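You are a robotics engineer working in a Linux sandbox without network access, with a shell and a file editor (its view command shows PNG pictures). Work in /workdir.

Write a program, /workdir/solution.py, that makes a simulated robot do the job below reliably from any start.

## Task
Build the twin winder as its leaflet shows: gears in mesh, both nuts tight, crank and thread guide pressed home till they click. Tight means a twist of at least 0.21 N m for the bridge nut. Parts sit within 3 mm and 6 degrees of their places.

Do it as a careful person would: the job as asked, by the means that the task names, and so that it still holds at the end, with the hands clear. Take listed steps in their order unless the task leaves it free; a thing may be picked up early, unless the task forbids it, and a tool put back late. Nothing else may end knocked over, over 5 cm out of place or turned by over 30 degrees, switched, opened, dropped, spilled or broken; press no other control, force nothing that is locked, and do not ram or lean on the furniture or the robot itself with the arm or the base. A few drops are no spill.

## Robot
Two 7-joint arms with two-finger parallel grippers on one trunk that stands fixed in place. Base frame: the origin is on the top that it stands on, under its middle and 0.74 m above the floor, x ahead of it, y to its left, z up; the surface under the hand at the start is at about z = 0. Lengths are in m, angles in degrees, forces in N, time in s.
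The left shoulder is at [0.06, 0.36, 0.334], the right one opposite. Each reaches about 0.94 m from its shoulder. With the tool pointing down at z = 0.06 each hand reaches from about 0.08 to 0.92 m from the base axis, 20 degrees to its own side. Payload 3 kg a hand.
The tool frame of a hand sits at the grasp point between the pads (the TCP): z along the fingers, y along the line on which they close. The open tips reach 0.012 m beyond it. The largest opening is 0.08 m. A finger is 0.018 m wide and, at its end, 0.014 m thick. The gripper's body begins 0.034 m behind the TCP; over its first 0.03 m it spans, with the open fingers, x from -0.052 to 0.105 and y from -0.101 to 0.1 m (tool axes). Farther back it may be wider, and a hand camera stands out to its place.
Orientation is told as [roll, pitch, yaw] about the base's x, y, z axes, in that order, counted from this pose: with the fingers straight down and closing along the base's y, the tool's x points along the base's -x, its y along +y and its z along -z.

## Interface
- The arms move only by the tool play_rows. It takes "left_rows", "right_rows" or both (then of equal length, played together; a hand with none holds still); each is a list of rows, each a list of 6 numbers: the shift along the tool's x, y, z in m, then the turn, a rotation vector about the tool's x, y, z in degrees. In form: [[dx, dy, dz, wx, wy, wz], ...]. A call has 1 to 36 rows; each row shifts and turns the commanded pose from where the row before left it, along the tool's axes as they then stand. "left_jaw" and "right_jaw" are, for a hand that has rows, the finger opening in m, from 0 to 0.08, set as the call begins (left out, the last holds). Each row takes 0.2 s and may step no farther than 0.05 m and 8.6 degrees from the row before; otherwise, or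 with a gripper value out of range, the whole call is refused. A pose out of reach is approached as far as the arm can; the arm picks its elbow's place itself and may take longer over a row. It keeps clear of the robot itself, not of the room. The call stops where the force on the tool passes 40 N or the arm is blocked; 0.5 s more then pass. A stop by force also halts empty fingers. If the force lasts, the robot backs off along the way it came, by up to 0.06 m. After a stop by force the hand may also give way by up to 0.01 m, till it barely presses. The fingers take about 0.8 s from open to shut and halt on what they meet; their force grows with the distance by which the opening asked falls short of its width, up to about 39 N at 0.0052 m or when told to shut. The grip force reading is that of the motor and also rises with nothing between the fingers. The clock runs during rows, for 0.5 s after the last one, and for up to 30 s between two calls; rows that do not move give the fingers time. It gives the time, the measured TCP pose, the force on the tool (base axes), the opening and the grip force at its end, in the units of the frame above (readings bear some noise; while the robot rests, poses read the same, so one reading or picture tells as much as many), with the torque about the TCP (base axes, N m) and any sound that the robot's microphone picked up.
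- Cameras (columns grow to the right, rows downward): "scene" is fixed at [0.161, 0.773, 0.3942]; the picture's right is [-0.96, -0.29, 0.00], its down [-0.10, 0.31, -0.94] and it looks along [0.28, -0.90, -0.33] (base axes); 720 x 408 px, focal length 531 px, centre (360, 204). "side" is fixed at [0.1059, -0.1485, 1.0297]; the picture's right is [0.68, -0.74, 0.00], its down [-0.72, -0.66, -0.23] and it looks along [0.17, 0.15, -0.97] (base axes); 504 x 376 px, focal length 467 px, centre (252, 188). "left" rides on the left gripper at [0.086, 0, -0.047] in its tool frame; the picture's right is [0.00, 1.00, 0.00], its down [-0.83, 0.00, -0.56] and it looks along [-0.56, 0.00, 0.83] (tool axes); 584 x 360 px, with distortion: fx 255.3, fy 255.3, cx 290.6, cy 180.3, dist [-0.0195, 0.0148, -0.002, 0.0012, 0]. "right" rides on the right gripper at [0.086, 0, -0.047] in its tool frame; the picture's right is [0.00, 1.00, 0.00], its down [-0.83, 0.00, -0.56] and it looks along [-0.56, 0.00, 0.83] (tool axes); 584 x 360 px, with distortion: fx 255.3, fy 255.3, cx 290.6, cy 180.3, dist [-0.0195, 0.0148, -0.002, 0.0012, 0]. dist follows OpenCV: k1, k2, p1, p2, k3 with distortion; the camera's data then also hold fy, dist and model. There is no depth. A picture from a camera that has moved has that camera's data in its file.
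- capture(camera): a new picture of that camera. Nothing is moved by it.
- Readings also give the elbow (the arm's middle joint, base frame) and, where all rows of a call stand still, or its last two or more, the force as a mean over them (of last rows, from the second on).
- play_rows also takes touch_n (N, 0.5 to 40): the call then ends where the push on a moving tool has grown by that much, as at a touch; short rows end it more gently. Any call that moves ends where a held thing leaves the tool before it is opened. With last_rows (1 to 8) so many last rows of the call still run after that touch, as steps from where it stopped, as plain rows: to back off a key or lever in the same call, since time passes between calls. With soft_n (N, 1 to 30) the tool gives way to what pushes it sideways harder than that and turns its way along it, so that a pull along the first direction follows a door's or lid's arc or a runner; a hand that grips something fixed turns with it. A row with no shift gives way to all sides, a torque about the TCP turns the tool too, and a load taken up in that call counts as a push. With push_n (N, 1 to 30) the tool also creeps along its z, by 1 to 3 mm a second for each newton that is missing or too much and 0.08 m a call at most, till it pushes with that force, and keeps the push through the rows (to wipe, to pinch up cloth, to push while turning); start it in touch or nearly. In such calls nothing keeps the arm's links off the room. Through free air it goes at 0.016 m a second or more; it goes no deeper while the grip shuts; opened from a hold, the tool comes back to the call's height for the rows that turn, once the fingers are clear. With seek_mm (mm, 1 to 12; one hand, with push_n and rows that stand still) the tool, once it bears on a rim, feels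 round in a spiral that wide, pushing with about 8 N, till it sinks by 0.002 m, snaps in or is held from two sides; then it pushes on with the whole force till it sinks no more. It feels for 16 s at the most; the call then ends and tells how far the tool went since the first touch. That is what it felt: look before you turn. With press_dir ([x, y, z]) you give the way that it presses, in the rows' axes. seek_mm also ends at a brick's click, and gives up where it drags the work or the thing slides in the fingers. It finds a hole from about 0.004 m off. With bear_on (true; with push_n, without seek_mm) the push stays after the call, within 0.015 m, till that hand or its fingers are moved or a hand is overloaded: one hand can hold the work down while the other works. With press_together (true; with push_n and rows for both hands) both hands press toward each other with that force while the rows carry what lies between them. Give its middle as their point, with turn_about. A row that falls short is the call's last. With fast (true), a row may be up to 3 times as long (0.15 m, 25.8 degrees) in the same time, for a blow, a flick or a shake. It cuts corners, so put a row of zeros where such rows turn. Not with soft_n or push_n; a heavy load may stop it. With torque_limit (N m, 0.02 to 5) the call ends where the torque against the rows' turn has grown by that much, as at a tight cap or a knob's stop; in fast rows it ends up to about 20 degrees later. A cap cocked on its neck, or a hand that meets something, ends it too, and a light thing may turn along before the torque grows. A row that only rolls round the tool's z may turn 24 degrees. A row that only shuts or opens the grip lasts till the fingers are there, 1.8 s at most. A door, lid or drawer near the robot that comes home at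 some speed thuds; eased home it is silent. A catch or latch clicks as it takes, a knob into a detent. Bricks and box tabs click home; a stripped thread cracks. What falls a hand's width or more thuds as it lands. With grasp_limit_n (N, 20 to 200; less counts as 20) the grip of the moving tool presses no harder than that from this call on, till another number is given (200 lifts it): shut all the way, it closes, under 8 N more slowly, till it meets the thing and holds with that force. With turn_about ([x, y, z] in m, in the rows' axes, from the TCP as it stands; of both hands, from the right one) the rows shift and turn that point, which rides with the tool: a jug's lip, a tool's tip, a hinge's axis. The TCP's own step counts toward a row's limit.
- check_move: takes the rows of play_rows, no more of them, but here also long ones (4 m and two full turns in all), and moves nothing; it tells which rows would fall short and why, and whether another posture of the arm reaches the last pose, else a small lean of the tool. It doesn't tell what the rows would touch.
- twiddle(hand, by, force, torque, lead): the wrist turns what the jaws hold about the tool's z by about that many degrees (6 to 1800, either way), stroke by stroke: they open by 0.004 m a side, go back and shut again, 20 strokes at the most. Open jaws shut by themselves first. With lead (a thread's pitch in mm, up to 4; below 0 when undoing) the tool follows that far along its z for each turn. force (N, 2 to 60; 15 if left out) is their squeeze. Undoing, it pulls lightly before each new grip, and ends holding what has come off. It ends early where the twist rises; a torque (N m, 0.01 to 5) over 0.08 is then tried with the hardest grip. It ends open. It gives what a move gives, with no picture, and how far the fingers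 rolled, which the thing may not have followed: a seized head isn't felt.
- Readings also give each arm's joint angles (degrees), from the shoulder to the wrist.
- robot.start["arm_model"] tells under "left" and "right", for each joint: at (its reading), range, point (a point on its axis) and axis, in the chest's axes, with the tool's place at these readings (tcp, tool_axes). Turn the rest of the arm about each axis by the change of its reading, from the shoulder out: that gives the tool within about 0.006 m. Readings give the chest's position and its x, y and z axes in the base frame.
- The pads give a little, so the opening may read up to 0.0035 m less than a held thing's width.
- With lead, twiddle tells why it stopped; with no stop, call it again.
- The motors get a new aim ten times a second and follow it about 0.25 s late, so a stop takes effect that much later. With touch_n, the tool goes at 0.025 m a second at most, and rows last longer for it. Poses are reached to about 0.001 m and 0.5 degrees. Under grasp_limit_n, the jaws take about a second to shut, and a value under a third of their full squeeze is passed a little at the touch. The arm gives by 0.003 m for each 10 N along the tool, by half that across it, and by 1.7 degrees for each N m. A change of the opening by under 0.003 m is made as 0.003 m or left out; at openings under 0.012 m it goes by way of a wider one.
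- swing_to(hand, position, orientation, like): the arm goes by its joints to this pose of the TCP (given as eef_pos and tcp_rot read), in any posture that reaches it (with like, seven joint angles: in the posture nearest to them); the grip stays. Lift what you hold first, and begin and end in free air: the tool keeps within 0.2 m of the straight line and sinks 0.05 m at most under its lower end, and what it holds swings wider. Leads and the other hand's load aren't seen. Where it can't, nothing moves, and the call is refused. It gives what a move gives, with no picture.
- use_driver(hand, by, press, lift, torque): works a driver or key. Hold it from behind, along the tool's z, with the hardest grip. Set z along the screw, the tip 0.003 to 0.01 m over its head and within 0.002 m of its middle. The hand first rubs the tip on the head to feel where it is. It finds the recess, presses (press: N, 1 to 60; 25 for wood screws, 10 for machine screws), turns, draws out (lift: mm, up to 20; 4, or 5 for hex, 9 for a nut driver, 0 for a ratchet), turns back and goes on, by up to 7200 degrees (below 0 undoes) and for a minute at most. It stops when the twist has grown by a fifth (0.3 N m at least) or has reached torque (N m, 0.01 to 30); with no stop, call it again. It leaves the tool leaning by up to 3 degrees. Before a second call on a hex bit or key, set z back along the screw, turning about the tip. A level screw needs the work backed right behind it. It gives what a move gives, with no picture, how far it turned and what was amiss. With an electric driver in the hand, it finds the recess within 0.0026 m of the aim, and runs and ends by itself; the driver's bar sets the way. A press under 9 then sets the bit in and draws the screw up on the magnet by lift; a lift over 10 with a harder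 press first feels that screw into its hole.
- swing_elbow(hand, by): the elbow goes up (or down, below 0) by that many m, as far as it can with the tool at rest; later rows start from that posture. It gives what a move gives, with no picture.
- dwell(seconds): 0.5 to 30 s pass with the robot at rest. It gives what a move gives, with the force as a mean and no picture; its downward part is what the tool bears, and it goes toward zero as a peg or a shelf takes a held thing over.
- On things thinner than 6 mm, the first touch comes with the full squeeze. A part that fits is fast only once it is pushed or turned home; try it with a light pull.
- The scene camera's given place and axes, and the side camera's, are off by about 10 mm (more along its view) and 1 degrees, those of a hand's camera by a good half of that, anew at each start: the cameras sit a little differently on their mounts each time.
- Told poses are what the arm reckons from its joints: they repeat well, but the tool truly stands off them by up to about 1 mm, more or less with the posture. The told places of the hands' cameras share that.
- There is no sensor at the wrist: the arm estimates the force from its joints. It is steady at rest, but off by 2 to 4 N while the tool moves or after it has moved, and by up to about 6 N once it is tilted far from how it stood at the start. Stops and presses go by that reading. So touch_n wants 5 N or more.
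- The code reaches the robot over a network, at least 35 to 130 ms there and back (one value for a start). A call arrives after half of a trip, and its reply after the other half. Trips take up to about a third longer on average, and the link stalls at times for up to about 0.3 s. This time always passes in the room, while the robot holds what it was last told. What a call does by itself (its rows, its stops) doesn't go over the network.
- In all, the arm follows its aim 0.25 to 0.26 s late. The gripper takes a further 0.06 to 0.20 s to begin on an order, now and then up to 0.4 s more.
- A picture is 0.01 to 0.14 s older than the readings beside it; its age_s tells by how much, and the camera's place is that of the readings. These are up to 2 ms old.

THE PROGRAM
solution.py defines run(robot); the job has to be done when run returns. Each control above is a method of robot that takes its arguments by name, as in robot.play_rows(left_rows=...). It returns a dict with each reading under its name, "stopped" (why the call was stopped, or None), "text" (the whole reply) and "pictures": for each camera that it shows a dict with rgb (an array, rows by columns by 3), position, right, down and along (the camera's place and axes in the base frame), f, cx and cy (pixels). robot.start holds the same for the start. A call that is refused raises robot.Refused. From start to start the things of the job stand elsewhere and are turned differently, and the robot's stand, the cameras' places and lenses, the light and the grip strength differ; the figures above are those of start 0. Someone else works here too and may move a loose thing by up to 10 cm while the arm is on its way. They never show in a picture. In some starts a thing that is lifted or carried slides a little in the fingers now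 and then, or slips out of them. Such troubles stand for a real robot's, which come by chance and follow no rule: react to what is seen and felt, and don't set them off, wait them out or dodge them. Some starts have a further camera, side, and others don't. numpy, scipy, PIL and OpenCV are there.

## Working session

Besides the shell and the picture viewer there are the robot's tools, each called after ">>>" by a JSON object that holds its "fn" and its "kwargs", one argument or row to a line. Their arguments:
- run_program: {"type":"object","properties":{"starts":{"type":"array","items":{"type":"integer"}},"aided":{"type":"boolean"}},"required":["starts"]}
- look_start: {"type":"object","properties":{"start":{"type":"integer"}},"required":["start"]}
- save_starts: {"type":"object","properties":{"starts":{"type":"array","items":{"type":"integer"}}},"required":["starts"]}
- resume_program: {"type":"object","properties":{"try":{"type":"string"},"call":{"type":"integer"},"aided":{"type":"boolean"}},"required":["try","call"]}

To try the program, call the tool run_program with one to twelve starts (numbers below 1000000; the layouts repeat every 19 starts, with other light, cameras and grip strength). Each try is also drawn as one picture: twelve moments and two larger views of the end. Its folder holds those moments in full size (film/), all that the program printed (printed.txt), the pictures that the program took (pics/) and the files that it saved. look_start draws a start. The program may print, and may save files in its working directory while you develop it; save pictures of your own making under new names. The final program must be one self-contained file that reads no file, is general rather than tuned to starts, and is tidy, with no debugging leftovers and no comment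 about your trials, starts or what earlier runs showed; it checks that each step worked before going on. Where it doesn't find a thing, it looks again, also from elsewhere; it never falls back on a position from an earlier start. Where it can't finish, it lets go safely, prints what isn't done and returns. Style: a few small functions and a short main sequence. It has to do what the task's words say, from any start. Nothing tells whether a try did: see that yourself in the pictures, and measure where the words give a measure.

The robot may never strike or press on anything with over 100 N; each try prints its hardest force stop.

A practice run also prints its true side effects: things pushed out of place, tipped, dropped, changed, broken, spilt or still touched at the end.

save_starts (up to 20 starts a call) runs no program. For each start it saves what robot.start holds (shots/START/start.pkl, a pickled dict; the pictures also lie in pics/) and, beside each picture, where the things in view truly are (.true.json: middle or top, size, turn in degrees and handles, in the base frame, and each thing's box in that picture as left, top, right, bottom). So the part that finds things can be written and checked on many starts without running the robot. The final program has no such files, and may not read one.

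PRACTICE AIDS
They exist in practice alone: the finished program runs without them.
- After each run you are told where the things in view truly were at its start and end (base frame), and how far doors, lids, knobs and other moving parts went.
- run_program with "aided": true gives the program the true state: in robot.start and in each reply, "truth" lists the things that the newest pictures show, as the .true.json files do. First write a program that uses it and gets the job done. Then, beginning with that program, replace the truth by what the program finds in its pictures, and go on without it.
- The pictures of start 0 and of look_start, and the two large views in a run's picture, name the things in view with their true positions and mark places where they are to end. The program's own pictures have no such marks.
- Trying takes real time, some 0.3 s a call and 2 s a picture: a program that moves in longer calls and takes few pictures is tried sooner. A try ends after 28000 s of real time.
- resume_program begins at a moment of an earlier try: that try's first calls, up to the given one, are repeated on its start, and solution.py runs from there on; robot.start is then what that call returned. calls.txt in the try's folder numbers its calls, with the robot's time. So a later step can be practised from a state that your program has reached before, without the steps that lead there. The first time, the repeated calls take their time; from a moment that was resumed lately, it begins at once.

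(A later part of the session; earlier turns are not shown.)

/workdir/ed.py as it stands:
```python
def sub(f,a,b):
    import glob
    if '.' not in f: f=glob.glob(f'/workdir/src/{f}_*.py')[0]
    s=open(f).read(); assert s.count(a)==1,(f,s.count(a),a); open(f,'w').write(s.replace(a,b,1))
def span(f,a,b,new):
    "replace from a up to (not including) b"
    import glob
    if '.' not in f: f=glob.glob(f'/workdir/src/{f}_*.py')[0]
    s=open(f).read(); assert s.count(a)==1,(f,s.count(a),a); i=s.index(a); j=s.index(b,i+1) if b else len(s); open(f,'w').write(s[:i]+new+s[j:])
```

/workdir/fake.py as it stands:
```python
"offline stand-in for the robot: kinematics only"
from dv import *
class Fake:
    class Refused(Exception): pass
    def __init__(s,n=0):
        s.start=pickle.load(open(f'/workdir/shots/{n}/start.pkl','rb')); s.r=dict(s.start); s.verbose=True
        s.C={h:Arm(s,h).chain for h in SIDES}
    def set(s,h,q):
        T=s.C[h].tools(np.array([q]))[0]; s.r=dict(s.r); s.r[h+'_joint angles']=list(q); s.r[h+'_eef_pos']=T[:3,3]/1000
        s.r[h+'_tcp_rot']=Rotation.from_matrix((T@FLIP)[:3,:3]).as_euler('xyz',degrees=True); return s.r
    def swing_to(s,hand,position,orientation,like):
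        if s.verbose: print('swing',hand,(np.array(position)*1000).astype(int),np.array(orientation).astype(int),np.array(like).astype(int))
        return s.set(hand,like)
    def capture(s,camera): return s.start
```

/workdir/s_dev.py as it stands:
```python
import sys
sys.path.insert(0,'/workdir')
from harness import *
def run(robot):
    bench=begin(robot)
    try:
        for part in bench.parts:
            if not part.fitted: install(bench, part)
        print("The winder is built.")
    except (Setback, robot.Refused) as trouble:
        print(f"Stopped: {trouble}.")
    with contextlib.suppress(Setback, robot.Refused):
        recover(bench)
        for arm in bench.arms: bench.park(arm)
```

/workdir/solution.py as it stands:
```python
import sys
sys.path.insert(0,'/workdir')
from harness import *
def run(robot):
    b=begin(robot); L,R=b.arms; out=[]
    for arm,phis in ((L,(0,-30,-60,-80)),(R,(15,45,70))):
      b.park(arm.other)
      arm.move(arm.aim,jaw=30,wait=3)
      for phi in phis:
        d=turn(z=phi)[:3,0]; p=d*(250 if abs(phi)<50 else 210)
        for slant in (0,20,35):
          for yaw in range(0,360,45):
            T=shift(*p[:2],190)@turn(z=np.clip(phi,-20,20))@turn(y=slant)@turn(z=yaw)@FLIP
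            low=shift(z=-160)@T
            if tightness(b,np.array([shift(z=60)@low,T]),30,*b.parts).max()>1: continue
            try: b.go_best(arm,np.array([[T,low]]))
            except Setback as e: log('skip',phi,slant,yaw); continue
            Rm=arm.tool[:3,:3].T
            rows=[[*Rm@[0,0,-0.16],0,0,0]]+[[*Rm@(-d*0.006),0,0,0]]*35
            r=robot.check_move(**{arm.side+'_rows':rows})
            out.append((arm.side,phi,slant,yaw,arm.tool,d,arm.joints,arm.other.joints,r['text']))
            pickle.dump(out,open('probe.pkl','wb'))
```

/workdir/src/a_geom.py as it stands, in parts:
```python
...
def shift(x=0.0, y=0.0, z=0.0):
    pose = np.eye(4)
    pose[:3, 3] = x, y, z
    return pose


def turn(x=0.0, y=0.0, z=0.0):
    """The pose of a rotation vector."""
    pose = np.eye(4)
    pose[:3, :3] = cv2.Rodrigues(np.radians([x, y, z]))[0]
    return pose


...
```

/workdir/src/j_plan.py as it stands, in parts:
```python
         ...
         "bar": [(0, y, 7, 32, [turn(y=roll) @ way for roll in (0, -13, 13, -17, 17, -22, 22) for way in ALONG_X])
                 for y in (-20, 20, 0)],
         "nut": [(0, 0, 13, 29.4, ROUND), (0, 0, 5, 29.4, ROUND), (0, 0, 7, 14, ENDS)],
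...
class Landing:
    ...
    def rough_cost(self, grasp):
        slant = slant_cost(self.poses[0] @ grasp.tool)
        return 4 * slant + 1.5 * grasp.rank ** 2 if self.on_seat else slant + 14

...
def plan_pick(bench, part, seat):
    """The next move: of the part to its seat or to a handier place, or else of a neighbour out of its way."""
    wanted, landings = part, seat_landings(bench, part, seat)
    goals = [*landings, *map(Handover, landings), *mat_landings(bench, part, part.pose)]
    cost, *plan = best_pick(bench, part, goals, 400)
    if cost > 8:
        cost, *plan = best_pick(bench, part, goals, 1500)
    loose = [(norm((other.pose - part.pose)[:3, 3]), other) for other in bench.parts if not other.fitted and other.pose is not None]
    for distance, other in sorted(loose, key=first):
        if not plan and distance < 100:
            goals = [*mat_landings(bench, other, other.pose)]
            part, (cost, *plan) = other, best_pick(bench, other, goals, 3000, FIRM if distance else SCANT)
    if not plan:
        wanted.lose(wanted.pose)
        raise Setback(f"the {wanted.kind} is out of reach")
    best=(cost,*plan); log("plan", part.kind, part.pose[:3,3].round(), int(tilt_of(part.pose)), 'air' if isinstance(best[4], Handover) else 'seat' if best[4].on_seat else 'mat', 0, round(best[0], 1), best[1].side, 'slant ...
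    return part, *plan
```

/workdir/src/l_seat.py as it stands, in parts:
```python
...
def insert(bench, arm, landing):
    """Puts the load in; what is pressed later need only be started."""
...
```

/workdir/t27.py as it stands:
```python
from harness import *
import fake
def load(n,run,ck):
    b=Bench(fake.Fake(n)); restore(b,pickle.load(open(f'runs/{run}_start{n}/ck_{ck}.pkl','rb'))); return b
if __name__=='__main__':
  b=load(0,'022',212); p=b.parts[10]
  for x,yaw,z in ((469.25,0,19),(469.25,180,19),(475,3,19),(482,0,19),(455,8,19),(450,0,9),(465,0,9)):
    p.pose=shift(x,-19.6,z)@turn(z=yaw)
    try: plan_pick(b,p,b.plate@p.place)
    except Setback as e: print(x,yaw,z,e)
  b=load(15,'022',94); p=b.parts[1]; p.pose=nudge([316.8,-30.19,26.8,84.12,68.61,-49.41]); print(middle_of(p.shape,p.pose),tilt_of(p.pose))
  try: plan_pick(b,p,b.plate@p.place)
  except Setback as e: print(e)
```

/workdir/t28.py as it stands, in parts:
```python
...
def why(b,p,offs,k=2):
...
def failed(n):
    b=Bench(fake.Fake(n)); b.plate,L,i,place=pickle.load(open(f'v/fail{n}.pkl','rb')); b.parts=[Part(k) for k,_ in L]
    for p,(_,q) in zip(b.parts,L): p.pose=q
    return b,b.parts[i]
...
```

```bash
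cd /workdir && export OMP_NUM_THREADS=1 && python3 -c "
from t28 import *
why(*failed(4),SCANT,3)
b=load(0,'022',212); p=b.parts[10]
for x,yaw,z in ((475,3,19),(455,8,19),(450,0,9)):
    p.pose=shift(x,-19.6,z)@turn(z=yaw); G=why(b,p,FIRM,1)
for n in (0,4):
  for f in glob.glob(f'shots/{n}/pics/*side.true.json')+glob.glob(f'shots/{n}/pics/*scene.true.json'):
    t=json.load(open(f)); t=t if isinstance(t,list) else t.get('things',t)
    print([x for x in t if 'green thread bob' in x['name']])
" | tr -s ' ' | cut -c1-250
```

```text
green bobbin [ 184. -317. 3. -0. -30. -0.] grasps 0
 (0, 0, 11, 25) 6285 7050 slant 30 [-0.5 -0.1 -0.86] [ 183.96 -315.69 24.43] [('MAT', 1.7), ('FOOT', 2.0)]
 (0, 0, 11, 25) 6294 7050 slant 29 [-0.5 0. -0.87] [ 188.44 -317.03 22.03] [('MAT', 0.2)]
 (0, 0, 11, 25) 5090 7050 slant 29 [-0.5 0. -0.87] [ 184.1 -317.01 24.52] [('FOOT', -0.2)]
 (0, 0, 2, 25) 6888 8682 slant 30 [-0.49 -0.12 -0.86] [ 179.95 -316.99 21.71] [('MAT', -0.8), ('FOOT', -1.9)]
 (0, 0, 2, 25) 6544 8682 slant 30 [-0.5 -0.1 -0.86] [ 179.95 -316.96 21.71] [('MAT', -1.1), ('FOOT', -2.2)]
 (0, 0, 2, 25) 5802 8682 slant 31 [-0.47 -0.22 -0.85] [ 179.95 -316.96 21.71] [('MAT', -2.3), ('FOOT', -0.9)]
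bar [475. -20. 19. 0. 0. 3.] grasps 0
 (0, -20, 7, 32) 140 245 slant 18 [ 0.3 -0.12 -0.95] [475.16 -39.23 31.54] [('MAT', 0.4), ('PLATE', -0.2), ('LEAFLET', 1.5)]
 (0, 20, 7, 32) 141 245 slant 18 [ 0.28 0.15 -0.95] [473.11 -0.06 31.54] [('MAT', 0.4), ('LEAFLET', 1.5)]
 (0, 0, 7, 32) 128 210 slant 18 [ 0.3 -0.12 -0.95] [474.11 -19.25 31.54] [('MAT', 0.4)]
bar [455. -20. 19. 0. 0. 8.] grasps 0
 (0, -20, 7, 32) 67 245 slant 14 [ 0.2 0.16 -0.97] [457.18 -39.89 31.6 ] []
 (0, 20, 7, 32) 190 245 slant 12 [ 0.22 0.03 -0.97] [451.55 0.11 33.92] []
 (0, 0, 7, 32) 208 210 slant 32 [ 0.26 -0.47 -0.84] [454.21 -18.2 33.53] []
bar [450. -20. 9. 0. 0. 0.] grasps 0
 (0, -20, 7, 32) 93 245 slant 17 [ 0.29 -0. -0.96] [449.12 -39.6 18.87] [('MAT', -4.0), ('HOLDERS', -2.4), ('PLATE', -0.8), ('TABLE', -2.5)]
 (0, 20, 7, 32) 93 245 slant 17 [ 0.29 -0. -0.96] [449.12 0.4 18.87] [('MAT', -4.0), ('HOLDERS', -2.4), ('PLATE', -0.2), ('TABLE', -2.5)]
 (0, 0, 7, 32) 89 210 slant 17 [ 0.29 -0. -0.96] [449.12 -19.6 18.87] [('MAT', -4.0), ('HOLDERS', -2.4), ('PLATE', -0.2), ('TABLE', -2.5)]
[{'name': 'green thread bobbin', 'centre': [0.184, -0.314, 0.012], 'size': [0.025, 0.025, 0.013], 'yaw': 102.0, 'tilt': 36, 'foot_top_z': [-0.002, 0.027], 'box': [327, 322, 341, 336]}]
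[{'name': 'green thread bobbin', 'centre': [0.184, -0.314, 0.012], 'size': [0.025, 0.025, 0.013], 'yaw': 102.0, 'tilt': 36, 'foot_top_z': [-0.002, 0.027], 'box': [489, 200, 502, 213]}]
[{'name': 'green thread bobbin', 'centre': [0.183, -0.316, 0.012], 'size': [0.025, 0.025, 0.013], 'yaw': 78.0, 'tilt': 32, 'foot_top_z': [-0.002, 0.026], 'box': [358, 186, 370, 197]}]
[{'name': 'green thread bobbin', 'centre': [0.183, -0.316, 0.012], 'size': [0.025, 0.025, 0.013], 'yaw': 78.0, 'tilt': 32, 'foot_top_z': [-0.002, 0.026], 'box': [190, 313, 211, 330]}]
```

```bash
cd /workdir && python3 - <<'E'
import sys; sys.path.insert(0,'/workdir')
from ed import *
sub('j','for y in (-20, 20, 0)],','for y in (-20, 20, -10, 10, -30, 30, 0)],')
sub('j','1.5 * grasp.rank ** 2','1.5 * min(grasp.rank, 2) ** 2')
sub('j','goals, 3000, FIRM if distance else SCANT)','goals, *((1000, FIRM) if distance else (10000, SCANT)))')
E
python3 t27.py | tr -s ' ' | cut -c1-100; cp s_dev.py solution.py; ls cache | grep survey
```

```text
plan bar [469. -20. 19.] 0 seat 0 5.2 left slant 12 12 at [ -1. -20. 13.] 46 [ 54 13 -8 130 -15 28 -
plan bar [469. -20. 19.] 0 seat 0 7.7 left slant 12 12 at [ 1. 20. 13.] 46 [ -23 39 73 125 -65 52 -1
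475 3 19 the bar is out of reach
482 0 19 the bar is out of reach
plan bar [455. -20. 19.] 0 seat 0 11.3 left slant 12 12 at [ -1. -10. 13.] 46 [ 55 11 -9 131 -17 30 
450 0 9 the bar is out of reach
465 0 9 the bar is out of reach
[317.4 -38.92 24.7 ] 103.49513615621208
plan bush [317. -30. 27.] 103 mat 0 20.4 right slant 1 1 at [-11. 3. -3.] 30 [ 52 -5 0 151 -1 35 -40
survey0.pkl
survey15.pkl
survey16.pkl
survey18.pkl
survey2.pkl
```

>>> {"fn": "run_program", "kwargs": {
  "starts": [0,4,11,16,17,18,1,3,5,6]
}}

```text
start 0: the program ran to its end; ended at 356 s after 185 calls; force stops 0; side effects: none; picture: runs/025_start0/film.png
truly, at the start (base frame, m): brass bush middle [0.237, 0.097, 0.018], turned -170.0 degrees; brass bush middle [0.356, 0.144, 0.018], turned -28.0 degrees; brass bush middle [0.49, 0.182, 0.018], turned -140.0 degrees; brass bush middle [0.431, 0.164, 0.018], turned 70.0 degrees; big gear middle [0.151, 0.09, 0.04], turned 75.0 degrees; spindle gear middle [0.15, 0.214, 0.01], turned 135.0 degrees; idler gear middle [0.306, 0.302, 0.034], turned 12.0 degrees; spindle gear middle [0.505, 0.267, 0.033], turned -168.0 degrees; bridge bar middle [0.465, -0.02, 0.023], turned -90.0 degrees; spacer tube middle [0.239, -0.09, 0.025], turned 31.0 degrees; red thread bobbin middle [0.295, -0.25, 0.016], turned -90.0 degrees; red thread reel middle [0.248, -0.396, 0.024], turned 43.0 degrees; spacer tube middle [0.295, -0.185, 0.025], turned -90.0 degrees; green thread bobbin middle [0.184, -0.314, 0.012], turned 102.0 degrees; green thread reel middle [0.312, -0.412, 0.015], turned -177.0 degrees; bridge nut middle [0.344, -0.208, 0.016], turned 41.0 degrees
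truly, at the end (base frame, m): brass bush middle [0.319, -0.069, 0.024], turned 175.0 degrees; brass bush middle [0.319, -0.04, 0.024], turned 46.0 degrees; brass bush middle [0.318, 0.033, 0.024], turned -35.0 degrees; brass bush middle [0.319, -0.009, 0.024], turned 72.0 degrees; big gear middle [0.151, 0.09, 0.04], turned 75.0 degrees; spindle gear middle [0.15, 0.214, 0.01], turned 135.0 degrees; idler gear middle [0.34, 0.275, 0.03], turned 154.0 degrees; spindle gear middle [0.319, -0.069, 0.052], turned -38.0 degrees; bridge bar middle [0.465, -0.02, 0.023], turned -90.0 degrees; spacer tube middle [0.239, -0.09, 0.025], turned 31.0 degrees; red thread bobbin middle [0.295, -0.25, 0.016], turned -90.0 degrees; red thread reel middle [0.248, -0.396, 0.024], turned 43.0 degrees; spacer tube middle [0.295, -0.185, 0.025], turned -90.0 degrees; green thread bobbin middle [0.183, -0.314, 0.012], turned 102.0 degrees; green thread reel middle [0.312, -0.412, 0.015], turned -177.0 degrees; bridge nut middle [0.344, -0.208, 0.016], turned 41.0 degrees
Setback: the idler gear does not go in.
Setback: the idler gear is not in the fingers.
Setback: the right arm found no way.
Setback: the right arm found no way.
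Setback: the right arm found no way.
Setback: the right arm found no way.
Setback: the right arm found no way.
Setback: the right arm found no way.
Stopped: the idler gear could not be fitted.

start 4: the program ran to its end; ended at 1487 s after 557 calls; force stops 0; side effects: none; picture: runs/025_start4/film.png
truly, at the start (base frame, m): brass bush middle [0.233, 0.077, 0.018], turned 98.0 degrees; brass bush middle [0.491, 0.118, 0.018], turned -135.0 degrees; brass bush middle [0.32, 0.162, 0.018], turned 77.0 degrees; brass bush middle [0.426, 0.158, 0.018], turned -78.0 degrees; big gear middle [0.162, 0.228, 0.037], turned 22.0 degrees; spindle gear middle [0.383, 0.266, 0.042], turned 22.0 degrees; idler gear middle [0.179, 0.095, 0.025], turned 18.0 degrees; spindle gear middle [0.498, 0.27, 0.042], turned -118.0 degrees; bridge bar middle [0.465, -0.02, 0.023], turned -90.0 degrees; spacer tube middle [0.109, -0.059, 0.016], turned -127.0 degrees; red thread bobbin middle [0.295, -0.25, 0.016], turned -90.0 degrees; red thread reel middle [0.295, -0.327, 0.033], turned 12.0 degrees; spacer tube middle [0.289, -0.169, 0.025], turned -61.0 degrees; green thread bobbin middle [0.183, -0.316, 0.012], turned 78.0 degrees; green thread reel middle [0.298, -0.405, 0.024], turned -108.0 degrees; bridge nut middle [0.369, -0.221, 0.016], turned 159.0 degrees
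truly, at the end (base frame, m): brass bush middle [0.318, 0.033, 0.024], turned 80.0 degrees; brass bush middle [0.318, -0.008, 0.024], turned -79.0 degrees; brass bush middle [0.318, -0.069, 0.024], turned 175.0 degrees; brass bush middle [0.318, -0.039, 0.024], turned -96.0 degrees; big gear middle [0.318, 0.033, 0.059], turned 118.0 degrees; spindle gear middle [0.318, -0.068, 0.052], turned -62.0 degrees; idler gear middle [0.318, -0.039, 0.044], turned 79.0 degrees; spindle gear middle [0.318, -0.009, 0.052], turned -57.0 degrees; bridge bar middle [0.318, -0.019, 0.061], turned -90.0 degrees; spacer tube middle [0.317, 0.081, 0.041], turned -111.0 degrees; red thread bobbin middle [0.318, -0.009, 0.074], turned -134.0 degrees; red thread reel middle [0.377, -0.009, 0.049], turned -108.0 degrees; spacer tube middle [0.317, -0.119, 0.041], turned 60.0 degrees; green thread bobbin middle [0.317, -0.068, 0.074], turned 12.0 degrees; green thread reel middle [0.377, -0.068, 0.049], turned 117.0 degrees; bridge nut middle [0.317, 0.081, 0.072], turned 55.0 degrees
Setback: the bush is not in the fingers.
Setback: the left arm found no way.
Setback: the left arm found no way.
Setback: the guide is not in the fingers.
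Setback: the right arm found no way.
Setback: the right arm found no way.
Setback: the green bobbin is out of reach.
Setback: the right arm found no way.
Setback: the right arm found no way.
Setback: the crank is not in the fingers.
The winder is built.

start 11: the program ran to its end; ended at 1667 s after 870 calls; force stops 1, the hardest at 40 N; side effects: none; picture: runs/025_start11/film.png
truly, at the start (base frame, m): brass bush middle [0.124, 0.221, 0.008], turned 90.0 degrees; brass bush middle [0.296, 0.098, 0.018], turned -127.0 degrees; brass bush middle [0.373, 0.057, 0.018], turned 120.0 degrees; brass bush middle [0.341, 0.134, 0.018], turned -126.0 degrees; big gear middle [0.121, 0.128, 0.04], turned 57.0 degrees; spindle gear middle [0.376, 0.232, 0.042], turned 132.0 degrees; idler gear middle [0.24, 0.227, 0.03], turned -132.0 degrees; spindle gear middle [0.427, 0.165, 0.042], turned -50.0 degrees; bridge bar middle [0.415, -0.07, 0.023], turned -90.0 degrees; spacer tube middle [0.084, -0.158, 0.016], turned 110.0 degrees; red thread bobbin middle [0.245, -0.3, 0.016], turned -90.0 degrees; red thread reel middle [0.271, -0.47, 0.015], turned 175.0 degrees; spacer tube middle [0.222, -0.249, 0.025], turned -67.0 degrees; green thread bobbin middle [0.042, -0.12, 0.007], turned -165.0 degrees; green thread reel middle [0.215, -0.388, 0.033], turned -10.0 degrees; bridge nut middle [0.303, -0.277, 0.016], turned 2.0 degrees
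truly, at the end (base frame, m): brass bush middle [0.299, -0.004, 0.024], turned -161.0 degrees; brass bush middle [0.297, -0.045, 0.024], turned 36.0 degrees; brass bush middle [0.295, -0.075, 0.024], turned 146.0 degrees; brass bush middle [0.293, -0.106, 0.024], turned -142.0 degrees; big gear middle [0.3, -0.004, 0.059], turned 22.0 degrees; spindle gear middle [0.296, -0.045, 0.052], turned -42.0 degrees; idler gear middle [0.296, -0.075, 0.044], turned 128.0 degrees; spindle gear middle [0.293, -0.106, 0.052], turned -152.0 degrees; bridge bar middle [0.296, -0.056, 0.061], turned -94.0 degrees; spacer tube middle [0.303, 0.044, 0.041], turned 151.0 degrees; red thread bobbin middle [0.258, -0.284, 0.016], turned -94.0 degrees; red thread reel middle [0.271, -0.47, 0.015], turned 175.0 degrees; spacer tube middle [0.289, -0.156, 0.041], turned 28.0 degrees; green thread bobbin middle [0.042, -0.12, 0.007], turned -165.0 degrees; green thread reel middle [0.223, -0.37, 0.033], turned -13.0 degrees; bridge nut middle [0.303, 0.044, 0.077], turned 131.0 degrees
Setback: the bush is not in the fingers.
Setback: the left arm found no way.
Setback: the left arm found no way.
Setback: the left arm found no way.
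Setback: the idler gear cannot be handed over.
Setback: the nut is not home.
Setback: the nut is not to be seen.
Setback: the nut is not to be seen.
Setback: the nut is not to be seen.
Setback: the nut is not to be seen.
Setback: the nut is not to be seen.
Setback: the nut is not to be seen.
Setback: the nut is not to be seen.
Stopped: the nut could not be fitted.

start 16: the program ran to its end; ended at 1412 s after 516 calls; force stops 1, the hardest at 40 N; side effects: none; picture: runs/025_start16/film.png
truly, at the start (base frame, m): brass bush middle [0.205, 0.062, 0.018], turned 127.0 degrees; brass bush middle [0.328, 0.096, 0.018], turned -95.0 degrees; brass bush middle [0.438, 0.104, 0.018], turned 124.0 degrees; brass bush middle [0.37, 0.094, 0.018], turned 167.0 degrees; big gear middle [0.144, 0.233, 0.049], turned 134.0 degrees; spindle gear middle [0.198, -0.066, 0.042], turned 54.0 degrees; idler gear middle [0.107, 0.023, 0.025], turned -171.0 degrees; spindle gear middle [0.423, 0.182, 0.042], turned -116.0 degrees; bridge bar middle [0.415, -0.07, 0.023], turned -90.0 degrees; spacer tube middle [0.142, -0.246, 0.025], turned 20.0 degrees; red thread bobbin middle [0.245, -0.3, 0.016], turned -90.0 degrees; red thread reel middle [0.282, -0.427, 0.033], turned 58.0 degrees; spacer tube middle [0.286, -0.227, 0.025], turned 138.0 degrees; green thread bobbin middle [0.192, -0.194, 0.016], turned -118.0 degrees; green thread reel middle [0.222, -0.462, 0.015], turned 2.0 degrees; bridge nut middle [0.334, -0.234, 0.016], turned -143.0 degrees
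truly, at the end (base frame, m): brass bush middle [0.267, -0.017, 0.024], turned 142.0 degrees; brass bush middle [0.267, -0.089, 0.024], turned -155.0 degrees; brass bush middle [0.267, -0.119, 0.024], turned 89.0 degrees; brass bush middle [0.267, -0.06, 0.024], turned 107.0 degrees; big gear middle [0.267, -0.019, 0.059], turned -119.0 degrees; spindle gear middle [0.268, -0.12, 0.052], turned 1.0 degrees; idler gear middle [0.267, -0.09, 0.044], turned -160.0 degrees; spindle gear middle [0.267, -0.059, 0.052], turned 89.0 degrees; bridge bar middle [0.268, -0.07, 0.061], turned -90.0 degrees; spacer tube middle [0.267, 0.031, 0.041], turned -10.0 degrees; red thread bobbin middle [0.267, -0.059, 0.074], turned 30.0 degrees; red thread reel middle [0.327, -0.06, 0.049], turned -92.0 degrees; spacer tube middle [0.268, -0.169, 0.041], turned 138.0 degrees; green thread bobbin middle [0.268, -0.12, 0.074], turned -44.0 degrees; green thread reel middle [0.328, -0.119, 0.049], turned -30.0 degrees; bridge nut middle [0.267, 0.031, 0.072], turned -53.0 degrees
Setback: the right arm found no way.
Setback: the right arm found no way.
Setback: the right arm found no way.
The winder is built.

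start 17: the program ran to its end; ended at 530 s after 273 calls; force stops 0; side effects: none; picture: runs/025_start17/film.png
truly, at the start (base frame, m): brass bush middle [0.256, 0.32, 0.018], turned 167.0 degrees; brass bush middle [0.305, 0.224, 0.018], turned -94.0 degrees; brass bush middle [0.396, 0.211, 0.018], turned -108.0 degrees; brass bush middle [0.36, -0.132, 0.018], turned 179.0 degrees; big gear middle [0.315, 0.343, 0.049], turned -87.0 degrees; spindle gear middle [0.103, 0.18, 0.033], turned 52.0 degrees; idler gear middle [0.167, 0.048, 0.034], turned 2.0 degrees; spindle gear middle [0.455, 0.284, 0.033], turned -5.0 degrees; bridge bar middle [0.415, 0.03, 0.023], turned -90.0 degrees; spacer tube middle [0.131, -0.135, 0.016], turned 165.0 degrees; red thread bobbin middle [0.245, -0.2, 0.016], turned -90.0 degrees; red thread reel middle [0.2, -0.265, 0.033], turned -90.0 degrees; spacer tube middle [0.33, -0.186, 0.025], turned 173.0 degrees; green thread bobbin middle [0.088, -0.224, 0.007], turned -42.0 degrees; green thread reel middle [0.204, -0.372, 0.015], turned 7.0 degrees; bridge nut middle [0.241, -0.144, 0.016], turned -98.0 degrees
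truly, at the end (base frame, m): brass bush middle [0.268, -0.02, 0.024], turned 62.0 degrees; brass bush middle [0.268, 0.011, 0.024], turned -78.0 degrees; brass bush middle [0.268, 0.04, 0.024], turned -105.0 degrees; brass bush middle [0.268, 0.082, 0.024], turned 148.0 degrees; big gear middle [0.268, 0.083, 0.059], turned -48.0 degrees; spindle gear middle [0.268, -0.02, 0.052], turned 0.0 degrees; idler gear middle [0.268, 0.011, 0.044], turned -20.0 degrees; spindle gear middle [0.268, 0.041, 0.052], turned -60.0 degrees; bridge bar middle [0.415, 0.03, 0.023], turned -90.0 degrees; spacer tube middle [0.131, -0.135, 0.016], turned 165.0 degrees; red thread bobbin middle [0.245, -0.2, 0.016], turned -90.0 degrees; red thread reel middle [0.2, -0.265, 0.033], turned -90.0 degrees; spacer tube middle [0.268, 0.13, 0.041], turned -158.0 degrees; green thread bobbin middle [0.088, -0.224, 0.007], turned -42.0 degrees; green thread reel middle [0.204, -0.372, 0.015], turned 7.0 degrees; bridge nut middle [0.241, -0.144, 0.016], turned -98.0 degrees
Setback: the left arm found no way.
Setback: the left arm found no way.
Setback: the left arm found no way.
Setback: the left arm found no way.
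Setback: the left arm found no way.
Setback: the left arm found no way.
Setback: the left arm found no way.
Setback: the left arm found no way.
Setback: the left arm found no way.
Setback: the left arm found no way.
Setback: the left arm found no way.
Stopped: the spacer could not be fitted.

start 18: the program ran to its end; ended at 1326 s after 681 calls; force stops 1, the hardest at 47 N; side effects: none; picture: runs/025_start18/film.png
truly, at the start (base frame, m): brass bush middle [0.385, 0.216, 0.018], turned 93.0 degrees; brass bush middle [0.29, 0.045, 0.018], turned -90.0 degrees; brass bush middle [0.484, 0.069, 0.018], turned -115.0 degrees; brass bush middle [0.306, 0.088, 0.018], turned 178.0 degrees; big gear middle [0.176, 0.116, 0.04], turned 65.0 degrees; spindle gear middle [0.294, 0.16, 0.042], turned 179.0 degrees; idler gear middle [0.144, -0.096, 0.025], turned 69.0 degrees; spindle gear middle [0.48, 0.174, 0.042], turned 86.0 degrees; bridge bar middle [0.465, -0.12, 0.023], turned -90.0 degrees; spacer tube middle [0.229, -0.244, 0.025], turned -156.0 degrees; red thread bobbin middle [0.295, -0.35, 0.016], turned -90.0 degrees; red thread reel middle [0.305, -0.527, 0.015], turned 10.0 degrees; spacer tube middle [0.308, -0.27, 0.025], turned 49.0 degrees; green thread bobbin middle [0.24, -0.129, 0.016], turned -144.0 degrees; green thread reel middle [0.32, -0.415, 0.033], turned -90.0 degrees; bridge nut middle [0.36, -0.285, 0.016], turned -90.0 degrees
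truly, at the end (base frame, m): brass bush middle [0.345, -0.125, 0.024], turned 71.0 degrees; brass bush middle [0.347, -0.095, 0.024], turned -84.0 degrees; brass bush middle [0.349, -0.053, 0.024], turned -16.0 degrees; brass bush middle [0.342, -0.155, 0.024], turned -158.0 degrees; big gear middle [0.349, -0.053, 0.059], turned 92.0 degrees; spindle gear middle [0.342, -0.155, 0.052], turned 154.0 degrees; idler gear middle [0.346, -0.125, 0.044], turned 64.0 degrees; spindle gear middle [0.346, -0.095, 0.052], turned 55.0 degrees; bridge bar middle [0.346, -0.104, 0.061], turned -93.0 degrees; spacer tube middle [0.339, -0.205, 0.041], turned -55.0 degrees; red thread bobbin middle [0.309, -0.334, 0.016], turned -93.0 degrees; red thread reel middle [0.305, -0.527, 0.015], turned 10.0 degrees; spacer tube middle [0.352, -0.005, 0.041], turned 106.0 degrees; green thread bobbin middle [0.267, -0.111, 0.016], turned -147.0 degrees; green thread reel middle [0.331, -0.4, 0.033], turned -93.0 degrees; bridge nut middle [0.352, -0.005, 0.075], turned -53.0 degrees
Setback: the bush is not in the fingers.
Setback: the right arm found no way.
Setback: the right arm found no way.
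Setback: the right arm found no way.
Setback: the right arm found no way.
Setback: the right arm found no way.
Setback: the right arm found no way.
Setback: the right arm found no way.
Setback: the nut is not home.
Setback: the nut is not to be seen.
Setback: the nut is not to be seen.
Setback: the nut is not to be seen.
Setback: the nut is not to be seen.
Setback: the nut is not to be seen.
Setback: the nut is not to be seen.
Setback: the nut is not to be seen.
Stopped: the nut could not be fitted.

start 1: the program ran to its end; ended at 1625 s after 524 calls; force stops 0; side effects: none; picture: runs/025_start1/film.png
truly, at the start (base frame, m): brass bush middle [0.127, 0.193, 0.009], turned -65.0 degrees; brass bush middle [0.406, 0.132, 0.018], turned -83.0 degrees; brass bush middle [0.422, 0.083, 0.018], turned 74.0 degrees; brass bush middle [0.315, 0.127, 0.018], turned 14.0 degrees; big gear middle [0.212, 0.27, 0.049], turned -84.0 degrees; spindle gear middle [0.325, 0.213, 0.042], turned -25.0 degrees; idler gear middle [0.115, 0.084, 0.025], turned 174.0 degrees; spindle gear middle [0.432, 0.229, 0.042], turned 130.0 degrees; bridge bar middle [0.415, -0.07, 0.023], turned -90.0 degrees; spacer tube middle [0.097, -0.128, 0.016], turned 117.0 degrees; red thread bobbin middle [0.245, -0.3, 0.016], turned -90.0 degrees; red thread reel middle [0.212, -0.413, 0.033], turned 4.0 degrees; spacer tube middle [0.295, -0.283, 0.025], turned 44.0 degrees; green thread bobbin middle [0.18, -0.086, 0.016], turned -113.0 degrees; green thread reel middle [0.27, -0.365, 0.033], turned -90.0 degrees; bridge nut middle [0.31, -0.235, 0.016], turned -90.0 degrees
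truly, at the end (base frame, m): brass bush middle [0.268, -0.089, 0.024], turned 74.0 degrees; brass bush middle [0.268, -0.017, 0.024], turned -73.0 degrees; brass bush middle [0.268, -0.059, 0.024], turned 96.0 degrees; brass bush middle [0.268, -0.119, 0.024], turned 2.0 degrees; big gear middle [0.268, -0.018, 0.059], turned -14.0 degrees; spindle gear middle [0.267, -0.058, 0.052], turned -27.0 degrees; idler gear middle [0.268, -0.089, 0.044], turned -20.0 degrees; spindle gear middle [0.268, -0.119, 0.052], turned 150.0 degrees; bridge bar middle [0.268, -0.069, 0.061], turned -90.0 degrees; spacer tube middle [0.267, 0.031, 0.041], turned 102.0 degrees; red thread bobbin middle [0.268, -0.059, 0.074], turned 46.0 degrees; red thread reel middle [0.327, -0.059, 0.049], turned -86.0 degrees; spacer tube middle [0.267, -0.169, 0.041], turned -136.0 degrees; green thread bobbin middle [0.267, -0.119, 0.074], turned -126.0 degrees; green thread reel middle [0.328, -0.119, 0.049], turned 45.0 degrees; bridge nut middle [0.267, 0.031, 0.072], turned -3.0 degrees
Setback: the right arm found no way.
Setback: the left arm found no way.
Setback: the left arm found no way.
The winder is built.

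start 3: the program ran to its end; ended at 1662 s after 664 calls; force stops 0; side effects: none; picture: runs/025_start3/film.png
truly, at the start (base frame, m): brass bush middle [0.362, 0.304, 0.018], turned 78.0 degrees; brass bush middle [0.363, 0.125, 0.018], turned 36.0 degrees; brass bush middle [0.452, 0.146, 0.018], turned -68.0 degrees; brass bush middle [0.494, 0.184, 0.018], turned 3.0 degrees; big gear middle [0.199, 0.083, 0.049], turned -76.0 degrees; spindle gear middle [0.184, 0.178, 0.033], turned 154.0 degrees; idler gear middle [0.17, 0.279, 0.025], turned 139.0 degrees; spindle gear middle [0.497, 0.244, 0.042], turned 51.0 degrees; bridge bar middle [0.465, -0.02, 0.023], turned -90.0 degrees; spacer tube middle [0.202, -0.109, 0.025], turned 109.0 degrees; red thread bobbin middle [0.295, -0.25, 0.016], turned -90.0 degrees; red thread reel middle [0.268, -0.32, 0.033], turned -114.0 degrees; spacer tube middle [0.281, -0.165, 0.025], turned 145.0 degrees; green thread bobbin middle [0.068, -0.214, 0.007], turned 29.0 degrees; green thread reel middle [0.273, -0.417, 0.015], turned 5.0 degrees; bridge nut middle [0.36, -0.234, 0.016], turned -13.0 degrees
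truly, at the end (base frame, m): brass bush middle [0.318, -0.009, 0.024], turned -79.0 degrees; brass bush middle [0.318, -0.069, 0.024], turned 21.0 degrees; brass bush middle [0.318, 0.033, 0.024], turned -54.0 degrees; brass bush middle [0.318, -0.039, 0.024], turned 95.0 degrees; big gear middle [0.318, 0.033, 0.059], turned -44.0 degrees; spindle gear middle [0.318, -0.069, 0.052], turned -132.0 degrees; idler gear middle [0.318, -0.039, 0.044], turned -151.0 degrees; spindle gear middle [0.318, -0.008, 0.052], turned -69.0 degrees; bridge bar middle [0.318, -0.019, 0.061], turned -90.0 degrees; spacer tube middle [0.318, -0.119, 0.041], turned 169.0 degrees; red thread bobbin middle [0.318, -0.008, 0.074], turned -151.0 degrees; red thread reel middle [0.378, -0.01, 0.049], turned 6.0 degrees; spacer tube middle [0.317, 0.081, 0.041], turned 10.0 degrees; green thread bobbin middle [0.318, -0.069, 0.074], turned -108.0 degrees; green thread reel middle [0.378, -0.07, 0.049], turned 120.0 degrees; bridge nut middle [0.317, 0.081, 0.072], turned 78.0 degrees
Setback: the spindle gear does not go in.
Setback: the left arm found no way.
Setback: the left arm found no way.
Setback: the right arm found no way.
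Setback: the crank is not in the fingers.
Setback: the left arm found no way.
The winder is built.

start 5: the program ran to its end; ended at 661 s after 330 calls; force stops 1, the hardest at 40 N; side effects: none; picture: runs/025_start5/film.png
truly, at the start (base frame, m): brass bush middle [0.348, 0.17, 0.018], turned -98.0 degrees; brass bush middle [0.329, 0.058, 0.018], turned -80.0 degrees; brass bush middle [0.287, 0.074, 0.018], turned 170.0 degrees; brass bush middle [0.248, 0.101, 0.018], turned -12.0 degrees; big gear middle [0.18, -0.101, 0.049], turned 5.0 degrees; spindle gear middle [0.202, 0.176, 0.042], turned 155.0 degrees; idler gear middle [0.097, -0.093, 0.025], turned 25.0 degrees; spindle gear middle [0.448, 0.159, 0.042], turned -77.0 degrees; bridge bar middle [0.415, -0.12, 0.023], turned -90.0 degrees; spacer tube middle [0.164, -0.452, 0.025], turned -6.0 degrees; red thread bobbin middle [0.245, -0.35, 0.016], turned -90.0 degrees; red thread reel middle [0.213, -0.42, 0.033], turned 151.0 degrees; spacer tube middle [0.335, -0.332, 0.025], turned -106.0 degrees; green thread bobbin middle [0.055, -0.221, 0.007], turned 27.0 degrees; green thread reel middle [0.268, -0.516, 0.015], turned 172.0 degrees; bridge nut middle [0.256, -0.3, 0.016], turned 130.0 degrees
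truly, at the end (base frame, m): brass bush middle [0.268, -0.111, 0.024], turned -107.0 degrees; brass bush middle [0.268, -0.17, 0.024], turned -50.0 degrees; brass bush middle [0.269, -0.141, 0.024], turned 107.0 degrees; brass bush middle [0.268, -0.068, 0.024], turned 4.0 degrees; big gear middle [0.268, -0.069, 0.059], turned -21.0 degrees; spindle gear middle [0.268, -0.17, 0.052], turned 151.0 degrees; idler gear middle [0.269, -0.14, 0.044], turned -19.0 degrees; spindle gear middle [0.268, -0.111, 0.052], turned -152.0 degrees; bridge bar middle [0.415, -0.12, 0.023], turned -90.0 degrees; spacer tube middle [0.269, -0.22, 0.041], turned 75.0 degrees; red thread bobbin middle [0.245, -0.35, 0.016], turned -90.0 degrees; red thread reel middle [0.213, -0.42, 0.033], turned 151.0 degrees; spacer tube middle [0.269, -0.02, 0.041], turned 135.0 degrees; green thread bobbin middle [0.055, -0.221, 0.007], turned 27.0 degrees; green thread reel middle [0.268, -0.516, 0.015], turned 172.0 degrees; bridge nut middle [0.256, -0.3, 0.016], turned 130.0 degrees
Setback: the left arm found no way.
Setback: the left arm found no way.
Setback: the left arm found no way.
Setback: out of the right arm's reach.
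Setback: out of the right arm's reach.
Setback: out of the right arm's reach.
Setback: out of the right arm's reach.
Setback: out of the right arm's reach.
Setback: out of the right arm's reach.
Setback: out of the right arm's reach.
Setback: out of the right arm's reach.
Stopped: the spacer could not be fitted.

start 6: the program ran to its end; ended at 1443 s after 551 calls; force stops 0; side effects: none; picture: runs/025_start6/film.png
truly, at the start (base frame, m): brass bush middle [0.092, 0.12, 0.009], turned 70.0 degrees; brass bush middle [0.438, 0.155, 0.018], turned -19.0 degrees; brass bush middle [0.424, 0.091, 0.018], turned 112.0 degrees; brass bush middle [0.479, 0.14, 0.018], turned 63.0 degrees; big gear middle [0.246, 0.184, 0.046], turned 28.0 degrees; spindle gear middle [0.17, 0.239, 0.033], turned 21.0 degrees; idler gear middle [0.247, 0.3, 0.034], turned -177.0 degrees; spindle gear middle [0.531, 0.232, 0.01], turned 107.0 degrees; bridge bar middle [0.465, -0.02, 0.023], turned -90.0 degrees; spacer tube middle [0.24, -0.065, 0.025], turned 109.0 degrees; red thread bobbin middle [0.295, -0.25, 0.016], turned -90.0 degrees; red thread reel middle [0.309, -0.413, 0.015], turned 177.0 degrees; spacer tube middle [0.295, -0.185, 0.025], turned -90.0 degrees; green thread bobbin middle [0.139, -0.202, 0.007], turned 4.0 degrees; green thread reel middle [0.32, -0.315, 0.033], turned -90.0 degrees; bridge nut middle [0.36, -0.185, 0.016], turned -90.0 degrees
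truly, at the end (base frame, m): big gear middle [0.317, 0.03, 0.059], turned -16.0 degrees; spindle gear middle [0.318, -0.071, 0.052], turned 122.0 degrees; idler gear middle [0.318, -0.041, 0.044], turned 157.0 degrees; spindle gear middle [0.317, -0.011, 0.052], turned 11.0 degrees; bridge bar middle [0.317, -0.021, 0.061], turned -90.0 degrees; spacer tube middle [0.317, 0.079, 0.041], turned 81.0 degrees; red thread bobbin middle [0.317, -0.011, 0.074], turned 59.0 degrees; red thread reel middle [0.378, -0.011, 0.049], turned 58.0 degrees; spacer tube middle [0.317, -0.121, 0.041], turned 15.0 degrees; green thread bobbin middle [0.318, -0.071, 0.074], turned -101.0 degrees; green thread reel middle [0.378, -0.071, 0.049], turned 120.0 degrees; bridge nut middle [0.317, 0.079, 0.072], turned 62.0 degrees; bridge nut middle [0.318, -0.121, 0.072], turned 118.0 degrees; crank middle [0.32, 0.013, 0.102], turned -83.0 degrees; thread guide middle [0.377, 0.055, 0.042], turned 39.0 degrees; green shorts middle [0.373, 0.523, 0.029], its own corners (two of the hem, then the upper outer ends) [[0.326, 0.532, 0.001], [0.331, 0.42, 0.001], [0.446, 0.401, 0.004], [0.471, 0.539, 0.003]], the middle of its top edge [0.397, 0.442, 0.001], 19% lying open
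Setback: the left arm found no way.
Setback: the right arm found no way.
Setback: the right arm found no way.
The winder is built.
```

```bash
cd /workdir; ./lg 18 025 | grep -B7 -A5 -m1 "twidd" | cut -c1-270 | sed 's/{by: 480, lead: 1.25, torque: 0.32}//'; ./lg 18 025 | grep "twidd" | tail -n +4| cut -c1-270 | sed 's/{by: 480, lead: 1.25, torque: 0.32}//'; echo; for s in 11 16; do ./lg $s 025 | grep "twidd" | cut -c1-270 | sed 's/{by: 480, lead: 1.25, torque: 0.32}//; s/fingers rolled//; s/the twist at the wrist rose to the//'; done
```

```text
 #242 t485.0 w967 play_ l {touch_n: 6} [318.8 -20.5 88.4] F [-2.3, -0.6, 1.3] gap 29.2 | STOP 7: touch
 height 7.4
 #243 t486.5 w970 play_ l {left_jaw: 0.0364} [318.8 -20.4 88.3] F [-2.0, -0.7, 1.2] gap 36.4 
 #244 t488.0 w971 play_ l [318. -19.4 175.3] F [-2.0, 0.4, -0.3] gap 36.4 
 #245 t488.9 w972 swing l [318.9 -19.5 175. ] F [-2.2, 0.2, 0.7] gap 36.4 
 #246 t490.8 w973 play_ l {left_jaw: 0.042} [318.7 -20.4 100.5] F [-1.8, -0.2, 1.0] gap 42.1 
 #247 t492.7 w974 play_ l {touch_n: 9, left_jaw: 0.042} [318.7 -20.3 82.6] F [-2.2, -0.4, 1.2] gap 42.1 
 #248 t523.7 w1072 twidd l  [318.1 -20. 80.3] F [-2.6, 0.3, 0.4] gap 45.4 | fingers rolled: 480.0 | strokes: 4
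 #249 t528.4 w1076 play_ l {touch_n: 9, left_jaw: 0.042} [317.8 -19.2 82.7] F [-3.1, 0.3, 1.2] gap 42.5 
 #250 t559.1 w1190 twidd l  [317.5 -20.1 80.6] F [-0.7, 0.0, 1.7] gap 45.4 | fingers rolled: 480.0 | strokes: 4
 #251 t563.8 w1194 play_ l {touch_n: 9, left_jaw: 0.042} [317.5 -19.9 82.5] F [-1.5, 0.4, 1.3] gap 42.5 
 #252 t629.9 w1358 twidd l  [318.3 -19.5 77.3] F [-2.7, -0.4, 1.5] gap 0.0 | fingers rolled: 440.0 | strokes: 3 | stopped: the grip shut on nothing
 #253 t631.6 w1360 play_ l [317.3 -18.9 175.1] F [-1.9, -0.4, -0.3] gap 0.0 

 #431 t901.6 w1632 twidd l  [267. 29.8 79.7] F [0.9, 0.5, 0.6] gap 67.7 | : 480.0 | strokes: 4
 #433 t979.9 w1878 twidd l  [267.6 29.1 77.9] F [0.6, 0.2, 1.5] gap 0.0 | : 340.0 | strokes: 3 | stopped: the grip shut on nothing
 #232 t481.8 w1016 twidd l  [268.2 30.5 81.5] F [0.8, 1.8, 0.9] gap 45.8 | : 480.0 | strokes: 4
 #234 t517.3 w1127 twidd l  [268.2 30.7 80. ] F [0.1, 0.9, -0.7] gap 44.6 | : 480.0 | strokes: 4
 #236 t552.6 w1243 twidd l  [268.7 30.3 80.2] F [-1.0, 1.5, 0.5] gap 44.9 | : 480.0 | strokes: 4
 #238 t587.8 w1379 twidd l  [267.7 30.6 81.3] F [0.7, 1.0, 0.1] gap 44.6 | : 480.0 | strokes: 4
 #240 t628.4 w1533 twidd l  [267.1 30.3 80.1] F [0.5, 0.7, 0.1] gap 44.6 | : 249.0 | strokes: 5 | stopped:  torque asked for
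 #263 t700.5 w1712 twidd l  [ 266.7 -169.4 79.6] F [0.1, -0.6, 1.6] gap 45.8 | : 480.0 | strokes: 4
 #265 t735.6 w1852 twidd l  [ 266.9 -169. 80.3] F [0.1, 0.6, -0.2] gap 44.6 | : 480.0 | strokes: 4
 #267 t770.3 w1987 twidd l  [ 267.3 -169. 79.9] F [0.7, 0.9, -0.2] gap 44.9 | : 480.0 | strokes: 4
 #269 t805.5 w2120 twidd l  [ 267.2 -169.2 81.2] F [1.4, 2.0, 1.1] gap 44.6 | : 480.0 | strokes: 4
 #271 t843.4 w2271 twidd l  [ 266. -168.6 81.8] F [1.6, 0.8, 1.6] gap 44.4 | : 480.0 | strokes: 4
 #273 t885.4 w2440 twidd l  [ 267.2 -168.9 83.1] F [-0.2, 1.0, 0.9] gap 45.5 | : 289.0 | strokes: 5 | stopped:  torque asked for
```

```bash
cd /workdir && for s in 0 17 5; do ./lg $s 025 | grep -B5 -m1 "found no way" | cut -c1-200; echo; done; ./lg 5 025 | grep -B6 -m1 "arms reach" | cut -c1-200; grep -c REFUSED runs/025*/log.txt | tr '\n' ' '; grep -h "by rows" runs/025*/log.txt | wc -l
```

```text
 #170 t335.0 w700 play_ r [333.2 293.4 150.6] F [-0.2, -0.7, -1.1] gap 38.3 right hand out of reach, approached as far as the arm can: row 4 (row 4: the arm is stretched; short by 0.005 m and 5.0 degr
 #171 t336.7 w702 play_ r {touch_n: 5} [330.8 289.6 148.6] F [-0.5, -0.2, -1.0] gap 38.3 right hand out of reach, approached as far as the arm can: row 6 (row 6: the arm is stretched; short by 0.003 m
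 #172 t337.7 w704 play_ r {right_jaw: 0.045} [330.8 289.6 148.5] F [-0.5, -0.3, -1.1] gap 45.2 heard: thud
 #173 t338.4 w705 play_ r [330.7 289.6 150.5] F [-0.6, 0.1, -0.8] gap 45.2 right hand out of reach, approached as far as the arm can: row 1 (row 1: the arm is stretched; short by 0.017 m and 0.0 degre
 #174 t339.3 w705 swing l [-345.5 523. 231. ] F [-0.7, 1.3, 1.4] gap 0.0 
SETBACK the right arm found no way

 #219 t418.5 w838 play_ l {left_jaw: 0.022} [267.2 41.4 57. ] F [-0.7, -1.1, 0.0] gap 21.6 
 #220 t420.6 w840 play_ l [269.2 35.2 175.2] F [-1.1, -0.6, -0.9] gap 21.6 
 seated 0.68
== CHECKPOINT 221 spindle gear
plan big gear [315. 343. 9.] 0 seat 0 2.1 right slant 7 7 at [-0. -0. 52.] 22 [ 52 42 21 84 -17 48 2]
 #222 swing_to REFUSED it found no way there; nothing moved

 #180 t374.1 w827 play_ r [ 276.6 -159.1 174.6] F [0.5, -0.8, -1.1] gap 21.7 
 seated 0.77
== CHECKPOINT 181 spindle gear
plan idler gear [ 97. -94. 0.] 0 seat 0 2.0 left slant 7 7 at [ 0. -0. 39.] 29 [ 63 3 21 139 1 44 -164]
 #182 t380.4 w834 swing r [ -1. -792.7 231.9] F [1.2, -1.5, -1.6] gap 21.7 
SETBACK the left arm found no way

 want [ 271.09 -219.42 55.97]
 #323 t648.5 w1191 play_ r [ 271.7 -219.8 112.2] F [-2.1, -0.7, -1.6] gap 16.7 
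 #324 t654.4 w1203 play_ r {touch_n: 6} [ 271. -219.6 56.5] F [0.0, -1.1, -2.1] gap 16.7 | STOP 26: touch
 height 0.5
 #325 t655.4 w1205 play_ r {right_jaw: 0.025} [ 271. -219.6 56.5] F [0.2, -0.8, -2.4] gap 24.8 
 #326 t657.6 w1207 play_ r [ 314.5 -216.9 175. ] F [-2.4, -0.4, -2.5] gap 24.8 
SETBACK out of the right arms reach
runs/025_start0/log.txt:0 runs/025_start1/log.txt:6 runs/025_start11/log.txt:5 runs/025_start16/log.txt:2 runs/025_start17/log.txt:7 runs/025_start18/log.txt:0 runs/025_start3/log.txt:3 runs/025_start4/log.txt:2 runs/025_start5/log.txt:3 runs/025_start6/log.txt:1 0
```

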